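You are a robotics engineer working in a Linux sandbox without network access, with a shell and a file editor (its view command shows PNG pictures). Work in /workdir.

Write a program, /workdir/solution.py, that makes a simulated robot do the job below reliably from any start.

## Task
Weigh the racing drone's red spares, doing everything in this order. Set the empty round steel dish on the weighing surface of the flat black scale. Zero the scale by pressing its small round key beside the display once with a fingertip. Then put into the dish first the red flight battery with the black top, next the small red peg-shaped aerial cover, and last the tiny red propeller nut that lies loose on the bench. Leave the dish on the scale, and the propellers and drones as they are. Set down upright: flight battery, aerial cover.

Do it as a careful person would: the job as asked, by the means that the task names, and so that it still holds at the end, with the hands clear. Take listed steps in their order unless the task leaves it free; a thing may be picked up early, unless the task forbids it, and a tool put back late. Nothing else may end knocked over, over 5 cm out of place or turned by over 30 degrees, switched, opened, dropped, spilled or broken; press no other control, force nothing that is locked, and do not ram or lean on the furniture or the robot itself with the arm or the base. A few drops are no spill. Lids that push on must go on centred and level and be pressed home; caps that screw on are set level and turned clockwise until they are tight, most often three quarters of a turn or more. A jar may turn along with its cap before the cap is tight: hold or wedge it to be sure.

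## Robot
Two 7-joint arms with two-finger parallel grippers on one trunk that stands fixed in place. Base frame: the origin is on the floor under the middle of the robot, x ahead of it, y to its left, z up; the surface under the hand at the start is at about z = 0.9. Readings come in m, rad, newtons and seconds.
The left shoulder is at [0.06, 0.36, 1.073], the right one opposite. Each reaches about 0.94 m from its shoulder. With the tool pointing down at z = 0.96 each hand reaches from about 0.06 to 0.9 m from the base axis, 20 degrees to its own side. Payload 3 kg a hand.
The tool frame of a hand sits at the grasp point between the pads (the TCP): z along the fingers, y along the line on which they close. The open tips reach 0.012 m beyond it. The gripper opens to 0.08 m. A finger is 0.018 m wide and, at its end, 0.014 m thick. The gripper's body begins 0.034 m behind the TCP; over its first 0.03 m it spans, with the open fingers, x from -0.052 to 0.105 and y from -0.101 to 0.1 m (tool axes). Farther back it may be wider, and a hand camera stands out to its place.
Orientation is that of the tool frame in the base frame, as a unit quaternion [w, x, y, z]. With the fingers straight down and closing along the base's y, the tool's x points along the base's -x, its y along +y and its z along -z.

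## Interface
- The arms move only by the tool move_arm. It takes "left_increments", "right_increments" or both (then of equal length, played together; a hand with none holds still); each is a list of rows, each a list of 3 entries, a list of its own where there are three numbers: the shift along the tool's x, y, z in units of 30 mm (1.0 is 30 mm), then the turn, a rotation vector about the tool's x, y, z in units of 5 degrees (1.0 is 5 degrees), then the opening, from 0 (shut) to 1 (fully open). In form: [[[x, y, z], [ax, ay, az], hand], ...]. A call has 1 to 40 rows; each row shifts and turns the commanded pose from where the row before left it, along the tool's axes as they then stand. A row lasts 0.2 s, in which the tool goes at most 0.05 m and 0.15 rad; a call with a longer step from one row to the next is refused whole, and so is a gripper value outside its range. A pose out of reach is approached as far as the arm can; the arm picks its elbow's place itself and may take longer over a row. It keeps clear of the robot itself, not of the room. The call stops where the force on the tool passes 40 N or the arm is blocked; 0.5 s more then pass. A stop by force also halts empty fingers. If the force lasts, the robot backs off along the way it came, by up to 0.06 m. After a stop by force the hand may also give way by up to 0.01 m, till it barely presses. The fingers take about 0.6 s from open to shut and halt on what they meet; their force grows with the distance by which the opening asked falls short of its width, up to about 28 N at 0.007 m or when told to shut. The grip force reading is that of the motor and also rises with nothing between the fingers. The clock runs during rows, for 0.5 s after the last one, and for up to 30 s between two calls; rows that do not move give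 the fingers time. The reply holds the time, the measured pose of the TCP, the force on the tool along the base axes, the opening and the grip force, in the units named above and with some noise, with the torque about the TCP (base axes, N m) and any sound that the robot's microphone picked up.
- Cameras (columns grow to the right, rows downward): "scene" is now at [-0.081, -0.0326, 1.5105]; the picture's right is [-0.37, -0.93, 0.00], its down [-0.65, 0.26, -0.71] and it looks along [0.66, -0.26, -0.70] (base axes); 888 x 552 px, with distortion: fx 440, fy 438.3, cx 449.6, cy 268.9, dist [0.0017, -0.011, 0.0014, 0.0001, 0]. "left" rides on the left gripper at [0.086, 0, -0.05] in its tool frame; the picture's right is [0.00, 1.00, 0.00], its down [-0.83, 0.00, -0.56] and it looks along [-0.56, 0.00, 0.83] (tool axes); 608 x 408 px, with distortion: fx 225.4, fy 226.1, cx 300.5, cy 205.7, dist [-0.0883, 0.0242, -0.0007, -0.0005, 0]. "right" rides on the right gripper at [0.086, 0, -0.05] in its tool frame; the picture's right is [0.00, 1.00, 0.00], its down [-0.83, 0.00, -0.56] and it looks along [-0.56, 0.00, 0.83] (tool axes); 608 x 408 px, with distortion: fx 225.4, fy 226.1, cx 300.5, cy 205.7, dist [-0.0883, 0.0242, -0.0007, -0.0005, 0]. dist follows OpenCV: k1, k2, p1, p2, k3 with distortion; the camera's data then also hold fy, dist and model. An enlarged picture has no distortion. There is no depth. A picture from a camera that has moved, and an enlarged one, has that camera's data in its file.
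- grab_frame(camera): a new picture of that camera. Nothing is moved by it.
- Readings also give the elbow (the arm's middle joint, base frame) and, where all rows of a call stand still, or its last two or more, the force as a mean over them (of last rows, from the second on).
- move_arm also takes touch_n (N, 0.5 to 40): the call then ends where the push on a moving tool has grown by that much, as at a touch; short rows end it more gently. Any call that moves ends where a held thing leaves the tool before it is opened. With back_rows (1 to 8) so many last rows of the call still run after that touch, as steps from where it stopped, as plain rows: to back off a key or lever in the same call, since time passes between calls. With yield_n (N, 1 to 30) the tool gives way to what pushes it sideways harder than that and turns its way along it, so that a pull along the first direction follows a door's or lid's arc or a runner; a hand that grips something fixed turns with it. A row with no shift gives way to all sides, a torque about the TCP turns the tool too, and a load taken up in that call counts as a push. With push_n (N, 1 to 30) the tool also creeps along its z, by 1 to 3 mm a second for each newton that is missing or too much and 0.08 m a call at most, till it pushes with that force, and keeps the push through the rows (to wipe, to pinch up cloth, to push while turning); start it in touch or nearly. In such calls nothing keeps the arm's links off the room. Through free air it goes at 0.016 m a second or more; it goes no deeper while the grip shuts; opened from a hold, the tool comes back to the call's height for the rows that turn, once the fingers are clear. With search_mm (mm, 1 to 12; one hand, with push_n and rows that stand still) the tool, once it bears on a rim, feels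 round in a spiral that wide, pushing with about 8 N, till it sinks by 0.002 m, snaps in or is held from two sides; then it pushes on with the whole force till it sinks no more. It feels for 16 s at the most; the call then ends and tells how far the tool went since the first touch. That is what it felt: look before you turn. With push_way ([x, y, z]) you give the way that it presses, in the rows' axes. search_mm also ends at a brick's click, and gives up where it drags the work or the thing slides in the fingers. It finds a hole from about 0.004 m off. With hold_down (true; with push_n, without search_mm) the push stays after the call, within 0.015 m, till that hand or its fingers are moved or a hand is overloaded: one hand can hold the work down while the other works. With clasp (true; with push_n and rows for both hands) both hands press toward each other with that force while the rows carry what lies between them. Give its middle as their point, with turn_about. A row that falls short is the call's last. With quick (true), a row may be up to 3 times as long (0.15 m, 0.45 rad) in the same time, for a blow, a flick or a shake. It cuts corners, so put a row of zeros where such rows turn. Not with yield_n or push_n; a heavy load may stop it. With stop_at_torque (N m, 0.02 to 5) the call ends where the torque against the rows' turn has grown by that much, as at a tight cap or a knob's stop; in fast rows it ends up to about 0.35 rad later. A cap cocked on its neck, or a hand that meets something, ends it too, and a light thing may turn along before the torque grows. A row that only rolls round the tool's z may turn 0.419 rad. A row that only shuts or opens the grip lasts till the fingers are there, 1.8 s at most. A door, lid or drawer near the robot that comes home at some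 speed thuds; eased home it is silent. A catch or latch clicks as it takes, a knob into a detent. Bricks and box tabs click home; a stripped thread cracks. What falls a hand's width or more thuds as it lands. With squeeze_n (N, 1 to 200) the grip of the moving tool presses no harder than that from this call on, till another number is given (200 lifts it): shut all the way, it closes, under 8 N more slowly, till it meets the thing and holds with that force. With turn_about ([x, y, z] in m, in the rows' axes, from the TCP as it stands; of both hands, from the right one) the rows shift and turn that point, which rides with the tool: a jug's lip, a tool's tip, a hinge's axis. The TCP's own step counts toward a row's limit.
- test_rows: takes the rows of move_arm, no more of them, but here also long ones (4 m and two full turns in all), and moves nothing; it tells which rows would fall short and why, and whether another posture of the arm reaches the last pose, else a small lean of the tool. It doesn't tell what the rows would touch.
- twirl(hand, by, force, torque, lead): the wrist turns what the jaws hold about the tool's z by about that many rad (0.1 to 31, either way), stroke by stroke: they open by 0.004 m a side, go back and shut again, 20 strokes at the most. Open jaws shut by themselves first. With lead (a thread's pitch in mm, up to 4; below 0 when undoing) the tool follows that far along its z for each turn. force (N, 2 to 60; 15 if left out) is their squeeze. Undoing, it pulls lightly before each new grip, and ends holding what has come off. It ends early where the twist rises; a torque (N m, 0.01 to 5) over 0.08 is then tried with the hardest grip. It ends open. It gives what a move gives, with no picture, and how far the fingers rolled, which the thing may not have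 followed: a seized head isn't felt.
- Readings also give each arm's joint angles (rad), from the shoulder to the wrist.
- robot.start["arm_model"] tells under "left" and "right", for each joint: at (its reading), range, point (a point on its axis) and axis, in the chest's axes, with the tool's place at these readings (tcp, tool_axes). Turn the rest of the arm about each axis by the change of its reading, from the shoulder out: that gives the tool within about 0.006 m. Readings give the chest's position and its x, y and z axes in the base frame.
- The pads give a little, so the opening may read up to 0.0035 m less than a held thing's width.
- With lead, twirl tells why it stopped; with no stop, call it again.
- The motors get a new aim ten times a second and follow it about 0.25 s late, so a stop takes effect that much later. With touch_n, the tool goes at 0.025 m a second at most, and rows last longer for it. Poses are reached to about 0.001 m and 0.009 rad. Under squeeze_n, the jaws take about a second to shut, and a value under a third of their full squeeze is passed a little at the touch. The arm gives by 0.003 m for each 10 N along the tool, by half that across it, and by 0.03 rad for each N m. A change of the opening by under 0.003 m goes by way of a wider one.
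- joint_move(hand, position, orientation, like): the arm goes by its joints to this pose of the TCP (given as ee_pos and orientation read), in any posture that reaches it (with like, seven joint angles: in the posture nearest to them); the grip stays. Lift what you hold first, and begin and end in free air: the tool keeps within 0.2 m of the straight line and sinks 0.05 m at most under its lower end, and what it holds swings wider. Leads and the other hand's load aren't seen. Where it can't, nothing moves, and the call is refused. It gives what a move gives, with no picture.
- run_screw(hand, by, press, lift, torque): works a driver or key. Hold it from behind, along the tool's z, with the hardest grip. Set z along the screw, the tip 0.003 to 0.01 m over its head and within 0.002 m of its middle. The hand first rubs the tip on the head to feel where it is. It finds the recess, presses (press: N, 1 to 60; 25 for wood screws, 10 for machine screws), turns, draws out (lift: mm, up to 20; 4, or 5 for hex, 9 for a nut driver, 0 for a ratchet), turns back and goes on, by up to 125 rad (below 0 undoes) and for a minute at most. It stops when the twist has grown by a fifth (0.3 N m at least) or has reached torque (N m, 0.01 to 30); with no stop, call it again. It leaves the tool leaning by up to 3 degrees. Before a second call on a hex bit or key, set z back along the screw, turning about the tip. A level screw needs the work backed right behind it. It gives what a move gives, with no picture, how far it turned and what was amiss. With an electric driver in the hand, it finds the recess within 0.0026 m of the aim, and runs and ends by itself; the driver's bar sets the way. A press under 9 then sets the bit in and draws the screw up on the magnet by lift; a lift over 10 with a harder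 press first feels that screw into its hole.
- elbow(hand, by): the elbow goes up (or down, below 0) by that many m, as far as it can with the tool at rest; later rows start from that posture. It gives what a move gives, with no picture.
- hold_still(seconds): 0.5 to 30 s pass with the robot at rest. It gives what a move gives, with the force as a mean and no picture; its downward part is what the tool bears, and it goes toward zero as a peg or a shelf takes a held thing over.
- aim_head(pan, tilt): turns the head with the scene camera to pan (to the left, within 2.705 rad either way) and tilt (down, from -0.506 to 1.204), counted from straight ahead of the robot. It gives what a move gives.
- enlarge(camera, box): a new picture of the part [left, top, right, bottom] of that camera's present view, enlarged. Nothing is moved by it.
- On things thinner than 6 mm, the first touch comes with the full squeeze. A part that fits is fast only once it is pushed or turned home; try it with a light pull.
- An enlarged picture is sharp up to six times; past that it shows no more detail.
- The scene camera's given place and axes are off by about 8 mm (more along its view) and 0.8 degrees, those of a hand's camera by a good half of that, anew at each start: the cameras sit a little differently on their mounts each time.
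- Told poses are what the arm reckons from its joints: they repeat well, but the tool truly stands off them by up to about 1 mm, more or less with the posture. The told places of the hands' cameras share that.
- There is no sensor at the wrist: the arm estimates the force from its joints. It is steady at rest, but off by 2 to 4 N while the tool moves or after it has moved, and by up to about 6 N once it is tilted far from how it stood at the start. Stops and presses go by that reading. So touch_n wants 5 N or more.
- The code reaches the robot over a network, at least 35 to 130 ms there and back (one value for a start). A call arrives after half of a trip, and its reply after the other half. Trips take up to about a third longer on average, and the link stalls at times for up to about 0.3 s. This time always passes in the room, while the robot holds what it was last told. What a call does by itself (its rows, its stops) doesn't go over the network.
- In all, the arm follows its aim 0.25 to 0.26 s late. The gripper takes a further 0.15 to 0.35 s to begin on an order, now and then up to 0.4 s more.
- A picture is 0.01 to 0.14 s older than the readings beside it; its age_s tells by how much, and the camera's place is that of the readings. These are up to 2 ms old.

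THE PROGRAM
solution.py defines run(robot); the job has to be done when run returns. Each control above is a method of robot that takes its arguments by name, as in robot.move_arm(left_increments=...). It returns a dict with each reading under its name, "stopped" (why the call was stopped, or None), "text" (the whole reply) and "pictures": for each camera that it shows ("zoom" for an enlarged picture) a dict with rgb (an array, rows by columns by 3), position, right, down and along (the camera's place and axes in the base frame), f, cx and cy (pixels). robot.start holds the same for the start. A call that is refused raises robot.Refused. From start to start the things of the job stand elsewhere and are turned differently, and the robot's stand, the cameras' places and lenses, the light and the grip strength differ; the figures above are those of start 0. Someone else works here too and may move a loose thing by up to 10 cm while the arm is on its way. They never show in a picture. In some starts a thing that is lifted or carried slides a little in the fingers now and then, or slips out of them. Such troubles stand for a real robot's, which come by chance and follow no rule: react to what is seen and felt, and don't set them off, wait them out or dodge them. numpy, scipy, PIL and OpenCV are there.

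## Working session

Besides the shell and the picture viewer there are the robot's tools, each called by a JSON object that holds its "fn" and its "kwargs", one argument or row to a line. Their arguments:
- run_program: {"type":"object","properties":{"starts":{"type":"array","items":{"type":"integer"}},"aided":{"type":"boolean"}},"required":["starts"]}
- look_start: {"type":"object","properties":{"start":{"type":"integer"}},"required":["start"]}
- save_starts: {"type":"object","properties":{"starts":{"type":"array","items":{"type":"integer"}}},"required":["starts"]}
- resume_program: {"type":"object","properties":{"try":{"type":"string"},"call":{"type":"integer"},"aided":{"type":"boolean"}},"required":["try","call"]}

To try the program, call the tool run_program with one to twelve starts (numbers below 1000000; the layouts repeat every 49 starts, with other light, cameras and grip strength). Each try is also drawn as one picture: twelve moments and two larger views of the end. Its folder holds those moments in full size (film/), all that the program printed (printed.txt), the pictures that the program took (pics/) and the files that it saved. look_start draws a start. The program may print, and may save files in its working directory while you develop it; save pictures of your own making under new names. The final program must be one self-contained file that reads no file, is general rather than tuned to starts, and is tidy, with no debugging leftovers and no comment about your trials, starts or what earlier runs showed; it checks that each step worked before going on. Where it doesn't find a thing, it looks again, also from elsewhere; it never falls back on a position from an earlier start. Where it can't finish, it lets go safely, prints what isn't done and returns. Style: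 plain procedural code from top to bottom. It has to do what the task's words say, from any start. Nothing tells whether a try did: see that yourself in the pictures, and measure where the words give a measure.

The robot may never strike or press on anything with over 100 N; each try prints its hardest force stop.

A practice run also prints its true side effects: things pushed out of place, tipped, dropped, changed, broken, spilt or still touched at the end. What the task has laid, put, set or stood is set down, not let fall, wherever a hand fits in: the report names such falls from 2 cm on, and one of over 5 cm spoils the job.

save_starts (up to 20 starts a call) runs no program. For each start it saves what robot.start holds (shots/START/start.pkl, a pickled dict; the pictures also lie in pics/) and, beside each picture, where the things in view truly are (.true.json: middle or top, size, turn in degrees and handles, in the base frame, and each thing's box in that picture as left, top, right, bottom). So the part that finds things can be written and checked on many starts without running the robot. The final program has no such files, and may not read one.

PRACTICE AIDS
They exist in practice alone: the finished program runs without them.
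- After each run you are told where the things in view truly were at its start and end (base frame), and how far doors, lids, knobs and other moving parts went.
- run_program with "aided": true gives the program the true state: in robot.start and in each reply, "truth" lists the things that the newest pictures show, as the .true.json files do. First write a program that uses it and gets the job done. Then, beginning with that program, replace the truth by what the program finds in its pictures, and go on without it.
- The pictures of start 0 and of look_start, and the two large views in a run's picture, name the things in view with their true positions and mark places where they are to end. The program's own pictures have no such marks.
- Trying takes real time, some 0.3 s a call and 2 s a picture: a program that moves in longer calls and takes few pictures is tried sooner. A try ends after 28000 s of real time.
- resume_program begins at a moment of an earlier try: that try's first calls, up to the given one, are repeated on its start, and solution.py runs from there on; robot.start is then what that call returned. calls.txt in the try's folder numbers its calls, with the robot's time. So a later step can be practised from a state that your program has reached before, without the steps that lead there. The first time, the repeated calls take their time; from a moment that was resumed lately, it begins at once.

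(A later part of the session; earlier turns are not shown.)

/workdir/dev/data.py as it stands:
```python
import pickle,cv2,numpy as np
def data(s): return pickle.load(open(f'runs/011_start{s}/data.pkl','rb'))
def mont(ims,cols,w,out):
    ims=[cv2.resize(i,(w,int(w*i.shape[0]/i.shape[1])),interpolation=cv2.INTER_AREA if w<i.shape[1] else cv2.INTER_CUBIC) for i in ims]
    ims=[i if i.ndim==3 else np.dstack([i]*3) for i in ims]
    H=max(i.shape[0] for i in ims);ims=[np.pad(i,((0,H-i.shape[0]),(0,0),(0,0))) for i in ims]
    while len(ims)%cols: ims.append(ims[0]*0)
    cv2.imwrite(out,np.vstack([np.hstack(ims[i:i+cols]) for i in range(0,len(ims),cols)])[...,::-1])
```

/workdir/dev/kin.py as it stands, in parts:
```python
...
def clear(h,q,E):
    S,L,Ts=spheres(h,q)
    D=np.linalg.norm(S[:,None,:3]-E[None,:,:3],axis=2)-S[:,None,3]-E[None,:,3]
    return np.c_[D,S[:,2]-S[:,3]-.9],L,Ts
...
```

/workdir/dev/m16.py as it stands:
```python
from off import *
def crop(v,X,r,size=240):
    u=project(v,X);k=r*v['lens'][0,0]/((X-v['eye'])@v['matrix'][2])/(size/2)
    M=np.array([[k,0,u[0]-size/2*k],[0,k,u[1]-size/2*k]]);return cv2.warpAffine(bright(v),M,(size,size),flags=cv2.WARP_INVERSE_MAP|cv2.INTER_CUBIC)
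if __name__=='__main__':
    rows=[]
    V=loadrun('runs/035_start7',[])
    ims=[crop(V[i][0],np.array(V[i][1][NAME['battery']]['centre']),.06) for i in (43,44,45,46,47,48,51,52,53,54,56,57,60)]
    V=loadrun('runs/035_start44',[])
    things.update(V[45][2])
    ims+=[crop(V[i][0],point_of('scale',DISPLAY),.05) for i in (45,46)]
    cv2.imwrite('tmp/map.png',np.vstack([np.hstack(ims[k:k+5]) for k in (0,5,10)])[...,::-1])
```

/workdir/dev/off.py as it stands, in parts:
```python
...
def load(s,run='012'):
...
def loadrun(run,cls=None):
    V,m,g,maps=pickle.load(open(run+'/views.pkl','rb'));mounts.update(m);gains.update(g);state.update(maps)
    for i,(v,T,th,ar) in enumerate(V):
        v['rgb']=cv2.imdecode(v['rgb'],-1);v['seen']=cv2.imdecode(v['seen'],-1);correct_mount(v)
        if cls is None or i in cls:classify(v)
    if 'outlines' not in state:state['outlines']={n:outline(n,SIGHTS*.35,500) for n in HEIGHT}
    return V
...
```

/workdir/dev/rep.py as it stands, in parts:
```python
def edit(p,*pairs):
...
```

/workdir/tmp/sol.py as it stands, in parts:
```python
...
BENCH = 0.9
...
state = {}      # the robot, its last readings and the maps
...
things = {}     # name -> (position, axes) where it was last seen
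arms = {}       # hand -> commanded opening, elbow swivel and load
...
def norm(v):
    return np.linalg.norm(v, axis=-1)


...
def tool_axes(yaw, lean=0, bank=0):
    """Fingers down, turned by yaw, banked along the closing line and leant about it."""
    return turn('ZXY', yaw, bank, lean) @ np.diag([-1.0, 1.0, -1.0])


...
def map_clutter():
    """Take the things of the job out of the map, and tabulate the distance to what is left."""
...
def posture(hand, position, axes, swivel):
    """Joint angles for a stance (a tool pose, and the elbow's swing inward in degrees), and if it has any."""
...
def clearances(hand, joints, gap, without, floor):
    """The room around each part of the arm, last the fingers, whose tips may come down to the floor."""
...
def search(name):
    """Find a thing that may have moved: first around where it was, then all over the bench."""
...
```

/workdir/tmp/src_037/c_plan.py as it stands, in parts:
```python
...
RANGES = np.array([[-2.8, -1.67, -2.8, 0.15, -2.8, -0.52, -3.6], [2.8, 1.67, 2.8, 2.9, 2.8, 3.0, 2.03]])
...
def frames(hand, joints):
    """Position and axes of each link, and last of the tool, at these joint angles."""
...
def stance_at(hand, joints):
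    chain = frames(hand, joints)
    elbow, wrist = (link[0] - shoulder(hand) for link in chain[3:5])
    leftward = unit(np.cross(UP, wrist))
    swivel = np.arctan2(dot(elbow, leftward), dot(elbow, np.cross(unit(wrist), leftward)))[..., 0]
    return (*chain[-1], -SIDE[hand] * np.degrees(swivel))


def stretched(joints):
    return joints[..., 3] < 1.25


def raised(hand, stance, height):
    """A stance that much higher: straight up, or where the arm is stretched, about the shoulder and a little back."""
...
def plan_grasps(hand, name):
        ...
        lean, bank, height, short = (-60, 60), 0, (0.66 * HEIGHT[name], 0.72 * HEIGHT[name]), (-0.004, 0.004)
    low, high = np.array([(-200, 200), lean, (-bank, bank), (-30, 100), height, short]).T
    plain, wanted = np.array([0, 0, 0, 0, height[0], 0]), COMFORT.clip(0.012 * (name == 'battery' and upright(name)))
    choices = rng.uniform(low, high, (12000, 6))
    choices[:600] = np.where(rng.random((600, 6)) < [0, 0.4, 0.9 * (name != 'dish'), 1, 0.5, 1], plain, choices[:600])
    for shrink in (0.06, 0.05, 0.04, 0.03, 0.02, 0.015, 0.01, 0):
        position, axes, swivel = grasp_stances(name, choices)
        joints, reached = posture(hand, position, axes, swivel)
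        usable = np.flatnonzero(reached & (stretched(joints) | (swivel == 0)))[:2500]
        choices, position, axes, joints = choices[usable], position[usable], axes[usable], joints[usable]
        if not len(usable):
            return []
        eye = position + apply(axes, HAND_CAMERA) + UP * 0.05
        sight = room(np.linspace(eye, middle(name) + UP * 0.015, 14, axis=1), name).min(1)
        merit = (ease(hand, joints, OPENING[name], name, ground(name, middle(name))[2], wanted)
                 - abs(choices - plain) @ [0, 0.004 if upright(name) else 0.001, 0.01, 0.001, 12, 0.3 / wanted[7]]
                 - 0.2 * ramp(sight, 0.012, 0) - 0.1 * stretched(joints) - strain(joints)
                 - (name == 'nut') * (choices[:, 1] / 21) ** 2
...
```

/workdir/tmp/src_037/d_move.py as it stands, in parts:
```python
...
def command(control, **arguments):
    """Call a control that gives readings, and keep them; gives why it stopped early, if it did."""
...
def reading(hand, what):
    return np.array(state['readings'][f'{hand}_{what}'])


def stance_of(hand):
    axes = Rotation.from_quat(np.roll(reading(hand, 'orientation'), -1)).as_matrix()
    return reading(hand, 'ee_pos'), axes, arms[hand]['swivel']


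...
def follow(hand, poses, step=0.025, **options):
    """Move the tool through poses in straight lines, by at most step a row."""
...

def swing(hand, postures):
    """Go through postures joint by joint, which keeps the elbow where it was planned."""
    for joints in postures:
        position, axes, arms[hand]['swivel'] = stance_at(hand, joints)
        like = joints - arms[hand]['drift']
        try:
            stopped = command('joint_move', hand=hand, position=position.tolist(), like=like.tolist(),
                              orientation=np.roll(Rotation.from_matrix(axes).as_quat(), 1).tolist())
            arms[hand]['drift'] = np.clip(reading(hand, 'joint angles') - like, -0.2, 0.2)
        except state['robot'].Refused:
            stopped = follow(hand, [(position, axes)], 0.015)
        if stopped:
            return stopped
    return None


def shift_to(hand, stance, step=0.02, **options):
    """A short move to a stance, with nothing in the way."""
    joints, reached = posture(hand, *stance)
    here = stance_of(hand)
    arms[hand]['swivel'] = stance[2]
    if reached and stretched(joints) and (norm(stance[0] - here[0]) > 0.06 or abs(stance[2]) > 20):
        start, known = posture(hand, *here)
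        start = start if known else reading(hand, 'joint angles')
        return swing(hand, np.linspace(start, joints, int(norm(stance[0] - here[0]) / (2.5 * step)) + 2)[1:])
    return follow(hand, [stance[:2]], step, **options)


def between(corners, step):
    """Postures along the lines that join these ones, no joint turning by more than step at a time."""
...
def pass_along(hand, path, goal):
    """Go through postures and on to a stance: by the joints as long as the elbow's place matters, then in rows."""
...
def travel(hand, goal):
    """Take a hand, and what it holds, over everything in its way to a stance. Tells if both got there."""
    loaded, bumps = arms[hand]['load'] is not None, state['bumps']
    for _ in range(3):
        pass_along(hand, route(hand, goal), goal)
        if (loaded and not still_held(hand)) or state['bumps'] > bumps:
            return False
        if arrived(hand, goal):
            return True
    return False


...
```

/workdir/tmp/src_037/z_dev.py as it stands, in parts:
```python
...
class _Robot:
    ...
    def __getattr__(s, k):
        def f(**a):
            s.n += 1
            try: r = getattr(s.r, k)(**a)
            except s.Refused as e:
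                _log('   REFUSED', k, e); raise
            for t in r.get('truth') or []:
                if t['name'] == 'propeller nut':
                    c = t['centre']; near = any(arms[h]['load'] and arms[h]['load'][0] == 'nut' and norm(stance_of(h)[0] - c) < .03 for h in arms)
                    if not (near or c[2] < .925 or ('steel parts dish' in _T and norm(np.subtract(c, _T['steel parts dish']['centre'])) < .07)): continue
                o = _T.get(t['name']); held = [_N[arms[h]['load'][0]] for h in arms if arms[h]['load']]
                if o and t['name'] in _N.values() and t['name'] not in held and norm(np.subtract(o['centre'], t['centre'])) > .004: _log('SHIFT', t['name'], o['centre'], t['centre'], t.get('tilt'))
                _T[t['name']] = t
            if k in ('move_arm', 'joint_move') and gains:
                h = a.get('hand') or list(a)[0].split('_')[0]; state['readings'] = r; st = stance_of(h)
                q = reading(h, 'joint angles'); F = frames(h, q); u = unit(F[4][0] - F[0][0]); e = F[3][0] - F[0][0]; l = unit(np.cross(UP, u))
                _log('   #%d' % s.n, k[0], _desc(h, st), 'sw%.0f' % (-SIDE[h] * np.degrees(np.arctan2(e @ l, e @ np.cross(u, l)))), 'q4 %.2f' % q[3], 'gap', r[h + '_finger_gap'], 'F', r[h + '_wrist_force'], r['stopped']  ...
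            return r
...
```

```bash
cd /workdir; cat > dev/m22.py <<'E'
# clearances along the logged moves (actual swivel), interpolated
from off import *
import re
from scipy.spatial.transform import Slerp
for r in sys.argv[1:]:
    V=pickle.load(open(r+'/views.pkl','rb'));state.update(V[3]);things.update(V[0][34][2]);map_clutter();things.clear();last={};out=[]
    for l in open(r+'/log.txt'):
        m=re.search(r'#(\d+) (\w) (\w) \[(.*?)\] y(\S+) l(\S+) b(\S+) s\S+ sw(\S+)',l)
        if not m:continue
        h='left' if m[3]=='l' else 'right';st=(np.array(eval(m[4])),tool_axes(*[float(m[k]) for k in (5,6,7)]),float(m[8]))
        a=last.get(h,st);last[h]=st
        if int(m[1])>103 and norm(a[0]-st[0])>.1:a=st
        t=np.linspace(0,1,12);q,ok=posture(h,np.linspace(a[0],st[0],12),Slerp([0,1],Rotation.from_matrix([a[1],st[1]]))(t).as_matrix(),np.linspace(a[2],st[2],12))
        c=clearances(h,q,.03,None,BENCH)[:,:7].min(0)
        if c.min()<.012:out.append('#%s%s part%d %.0f'%(m[1],m[3],c.argmin(),c.min()*1e3))
    print(r[5:],'; '.join(out[:14]))
E
python dev/m22.py runs/037_start{29,31,34} runs/036_start21; grep -E '#' runs/037_start29/log.txt | awk '$1<200' | sed -E 's/ +/ /g; s/ s0 / /; s/ gap [0-9.]+//' | awk '{n=substr($2,2)+0; if ((n<48 && n%2==0) || (n>112 && n<132)) print}' | cut -c1-95
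```

```text
037_start29 
037_start31 
037_start34 
036_start21 #139r part6 11; #140r part6 11; #141r part6 11; #142r part6 12
 164 #113 m r [0.2792, 0.1018, 0.9772] y52 l1 b-18 sw35 q4 2.23 F [0.6, 0.0, -3.1] 
 170 #117 m r [0.2782, 0.1018, 0.9501] y52 l1 b-19 sw35 q4 2.25 F [0.9, 0.9, -0.8] stopped in r
 171 #118 m r [0.2785, 0.1018, 0.9494] y52 l1 b-18 sw35 q4 2.25 F [1.2, 0.4, 0.4] 
 173 #119 m r [0.2786, 0.1018, 0.9494] y52 l1 b-18 sw35 q4 2.25 F [1.3, 0.2, 0.5] 
 175 #120 m r [0.2791, 0.1015, 1.0298] y52 l1 b-18 sw35 q4 2.17 F [1.7, 0.5, -0.5] 
 181 #123 m r [0.4095, 0.0738, 1.037] y140 l15 b-0 sw13 q4 2.08 F [0.9, 0.9, 1.2] 
 187 #126 m r [0.4244, 0.109, 0.9928] y50 l0 b0 sw31 q4 1.96 F [1.2, 0.4, 0.8] 
 188 #127 m r [0.4245, 0.1095, 0.9451] y50 l-0 b-0 sw32 q4 1.99 F [0.7, 1.3, 0.6] 
 191 #128 m r [0.4247, 0.1095, 0.9314] y50 l0 b0 sw33 q4 1.99 F [1.2, 0.8, 2.5] stopped in row 
 192 #129 m r [0.4236, 0.1096, 0.9905] y50 l0 b0 sw31 q4 1.96 F [1.6, 0.3, 0.1] 
 196 #130 m r [0.4099, 0.0731, 1.0379] y140 l15 b0 sw14 q4 2.07 F [1.4, 0.8, 0.4] 
```

```bash
cd /workdir; cat > tmp/t.py <<'E'
import sys;sys.path.insert(0,'dev')
from m16 import *
V=loadrun('runs/037_start29',[])
n='research drone rear right motor'
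print([i for i in range(1,52) if V[i][1].get(n) is not V[i-1][1].get(n)])
for k in ('research drone','research drone front right motor'):print([(i,V[i][1][k]['centre'][:2]) for i in range(13,52) if V[i][1].get(k) is not V[i-1][1].get(k)])
print(V[45][1][n]['centre'],V[46][1][n]['centre'])
E
python tmp/t.py; grep -E '#1(09|1[0-3]|4[0-4]) |route|view 3[4-9]' runs/037_start29/log.txt | awk '$1<230' | sed -E 's/ +/ /g; s/ s0 / /; s/ gap [0-9.]+//' | cut -c1-120
```

```text
[2, 3, 4, 5, 6, 7, 8, 9, 10, 11, 12, 13, 36, 37, 38, 39, 40, 43, 44, 45, 46, 48, 49, 50]
[(16, [0.396, 0.355]), (34, [0.396, 0.355]), (36, [0.396, 0.355]), (37, [0.396, 0.355]), (38, [0.396, 0.355]), (39, [0.396, 0.355]), (40, [0.396, 0.355]), (43, [0.396, 0.355]), (45, [0.396, 0.355]), (46, [0.401, 0.351]), (48, [0.401, 0.351]), (49, [0.401, 0.351]), (50, [0.401, 0.351]), (51, [0.401, 0.351])]
[(36, [0.246, 0.286]), (37, [0.246, 0.286]), (38, [0.246, 0.286]), (39, [0.246, 0.286]), (40, [0.246, 0.286]), (43, [0.246, 0.286]), (44, [0.246, 0.286]), (45, [0.246, 0.286]), (46, [0.255, 0.272]), (48, [0.255, 0.272]), (49, [0.255, 0.272]), (50, [0.255, 0.272])]
[0.414, 0.199, 1.054] [0.429, 0.196, 1.054]
 112 route -> None z 1.33 [106 146 182 200 179 155 80 73] 
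 148 snap -> view 34 right
 152 snap -> view 35 right
 155 #110 m r [0.3364, -0.1576, 0.9297] y27 l-0 b-17 sw35 q4 2.82 F [1.7, -0.3, 1.4] 
 156 #111 m r [0.3375, -0.1578, 0.9307] y27 l0 b-18 sw35 q4 2.81 F [2.8, -0.8, 3.3] 
 158 #112 m r [0.3367, -0.1582, 0.9606] y26 l0 b-17 sw37 q4 2.79 F [0.9, 0.2, -2.6] 
 158 route -> dish z [1.04 1.04 0.97 0.98 0.98 0.98 0.98 0.98 0.98] [105 145 181 195 113 100 53 41] 14
 164 #113 m r [0.2792, 0.1018, 0.9772] y52 l1 b-18 sw35 q4 2.23 F [0.6, 0.0, -3.1] 
 166 snap -> view 36 right
 166 snap -> view 37 scene
 176 snap -> view 38 right
 176 route -> None z 1.04 [118 171 207 197 124 72 36 50] 
 182 snap -> view 39 right
 182 route -> None z 1.04 [119 177 201 145 89 55 24 24] 
 192 route -> None z 1.04 [119 177 201 143 87 54 24 23] 
 198 route -> None z 1.06 [115 163 193 165 123 72 36 63] 
 213 #140 m r [0.5004, -0.2299, 0.9674] y92 l1 b0 sw-29 q4 2.45 F [0.2, 0.6, 1.5] 
 214 #141 m r [0.5001, -0.23, 0.9691] y92 l1 b0 sw-30 q4 2.45 F [0.7, 0.9, -1.4] 
 216 #142 m r [0.5301, -0.2044, 0.9704] y92 l1 b0 sw-27 q4 2.33 F [0.3, -0.5, -0.4] 
 217 #143 m r [0.5298, -0.2044, 0.9903] y92 l1 b0 sw-28 q4 2.32 F [2.1, 0.8, -1.4] 
 217 route -> battery z [0.99 0.99 0.99 0.99 1.04 1.04 1.04 1.04 1.03] [115 157 177 152 150 102 45 21] 14
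 225 #144 m r [0.299, 0.0765, 1.0213] y132 l1 b-0 sw-16 q4 2.30 F [1.1, 0.3, 0.1] 
```

```bash
cd /workdir; cat > tmp/e.py <<'E'
import sys;sys.path.insert(0,'dev')
from rep import edit
edit('d_move.py',("def swing(hand, postures):","def shift_to("),
'''def swing(hand, postures):
    """Go through postures joint by joint, which keeps the elbow where it was planned; stop if it is not there."""
    for joints in np.clip(postures, *RANGES):
        position, axes, arms[hand]['swivel'] = stance_at(hand, joints)
        like = joints - arms[hand]['drift']
        try:
            stopped = command('joint_move', hand=hand, position=position.tolist(), like=like.tolist(),
                              orientation=np.roll(Rotation.from_matrix(axes).as_quat(), 1).tolist())
            arms[hand]['drift'] = np.clip(reading(hand, 'joint angles') - like, -0.2, 0.2)
        except state['robot'].Refused:
            stopped = follow(hand, [(position, axes)], 0.015)
        swivel = stance_at(hand, reading(hand, 'joint angles'))[2]
        if stopped or abs(swivel - arms[hand]['swivel']) > 25:
            arms[hand].update(swivel=swivel, drift=0.0)
            return stopped or 'the elbow strayed'
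    return None


def untwist(hand):
    """Where the arm has wound itself up so that a joint move would swing wide, unwind it high over the bench."""
    stance = stance_of(hand)
    halfway = (posture(hand, *stance)[0] + reading(hand, 'joint angles')) / 2
    if norm(frames(hand, halfway)[-1][0] - stance[0]) > 0.015:
        high = raised(hand, stance, max(1.28 - stance[0][2], 0))
        follow(hand, [high[:2]])
        swing(hand, [posture(hand, *high)[0]])


''',
"""    for _ in range(3):
        pass_along(""","""    for _ in range(3):
        if stretched(posture(hand, *goal)[0]) and not loaded:
            untwist(hand)
        pass_along(""")
edit('c_plan.py',"        usable = np.flatnonzero(reached & (stretched(joints) | (swivel == 0)))[:2500]\n",
"""        can_rise = abs(joints[:, 6] - RANGES[:, 6].mean()) < 2.65      # a stretched arm rolls its wrist as it rises
        usable = np.flatnonzero(reached & np.where(stretched(joints), can_rise, swivel == 0))[:2500]
""")
edit('z_dev.py',"'q4 %.2f' % q[3]","'q', ','.join('%.1f' % x for x in q[:4])")
E
python tmp/e.py; ./build.sh dev
```

```text
1549 solution.py
```

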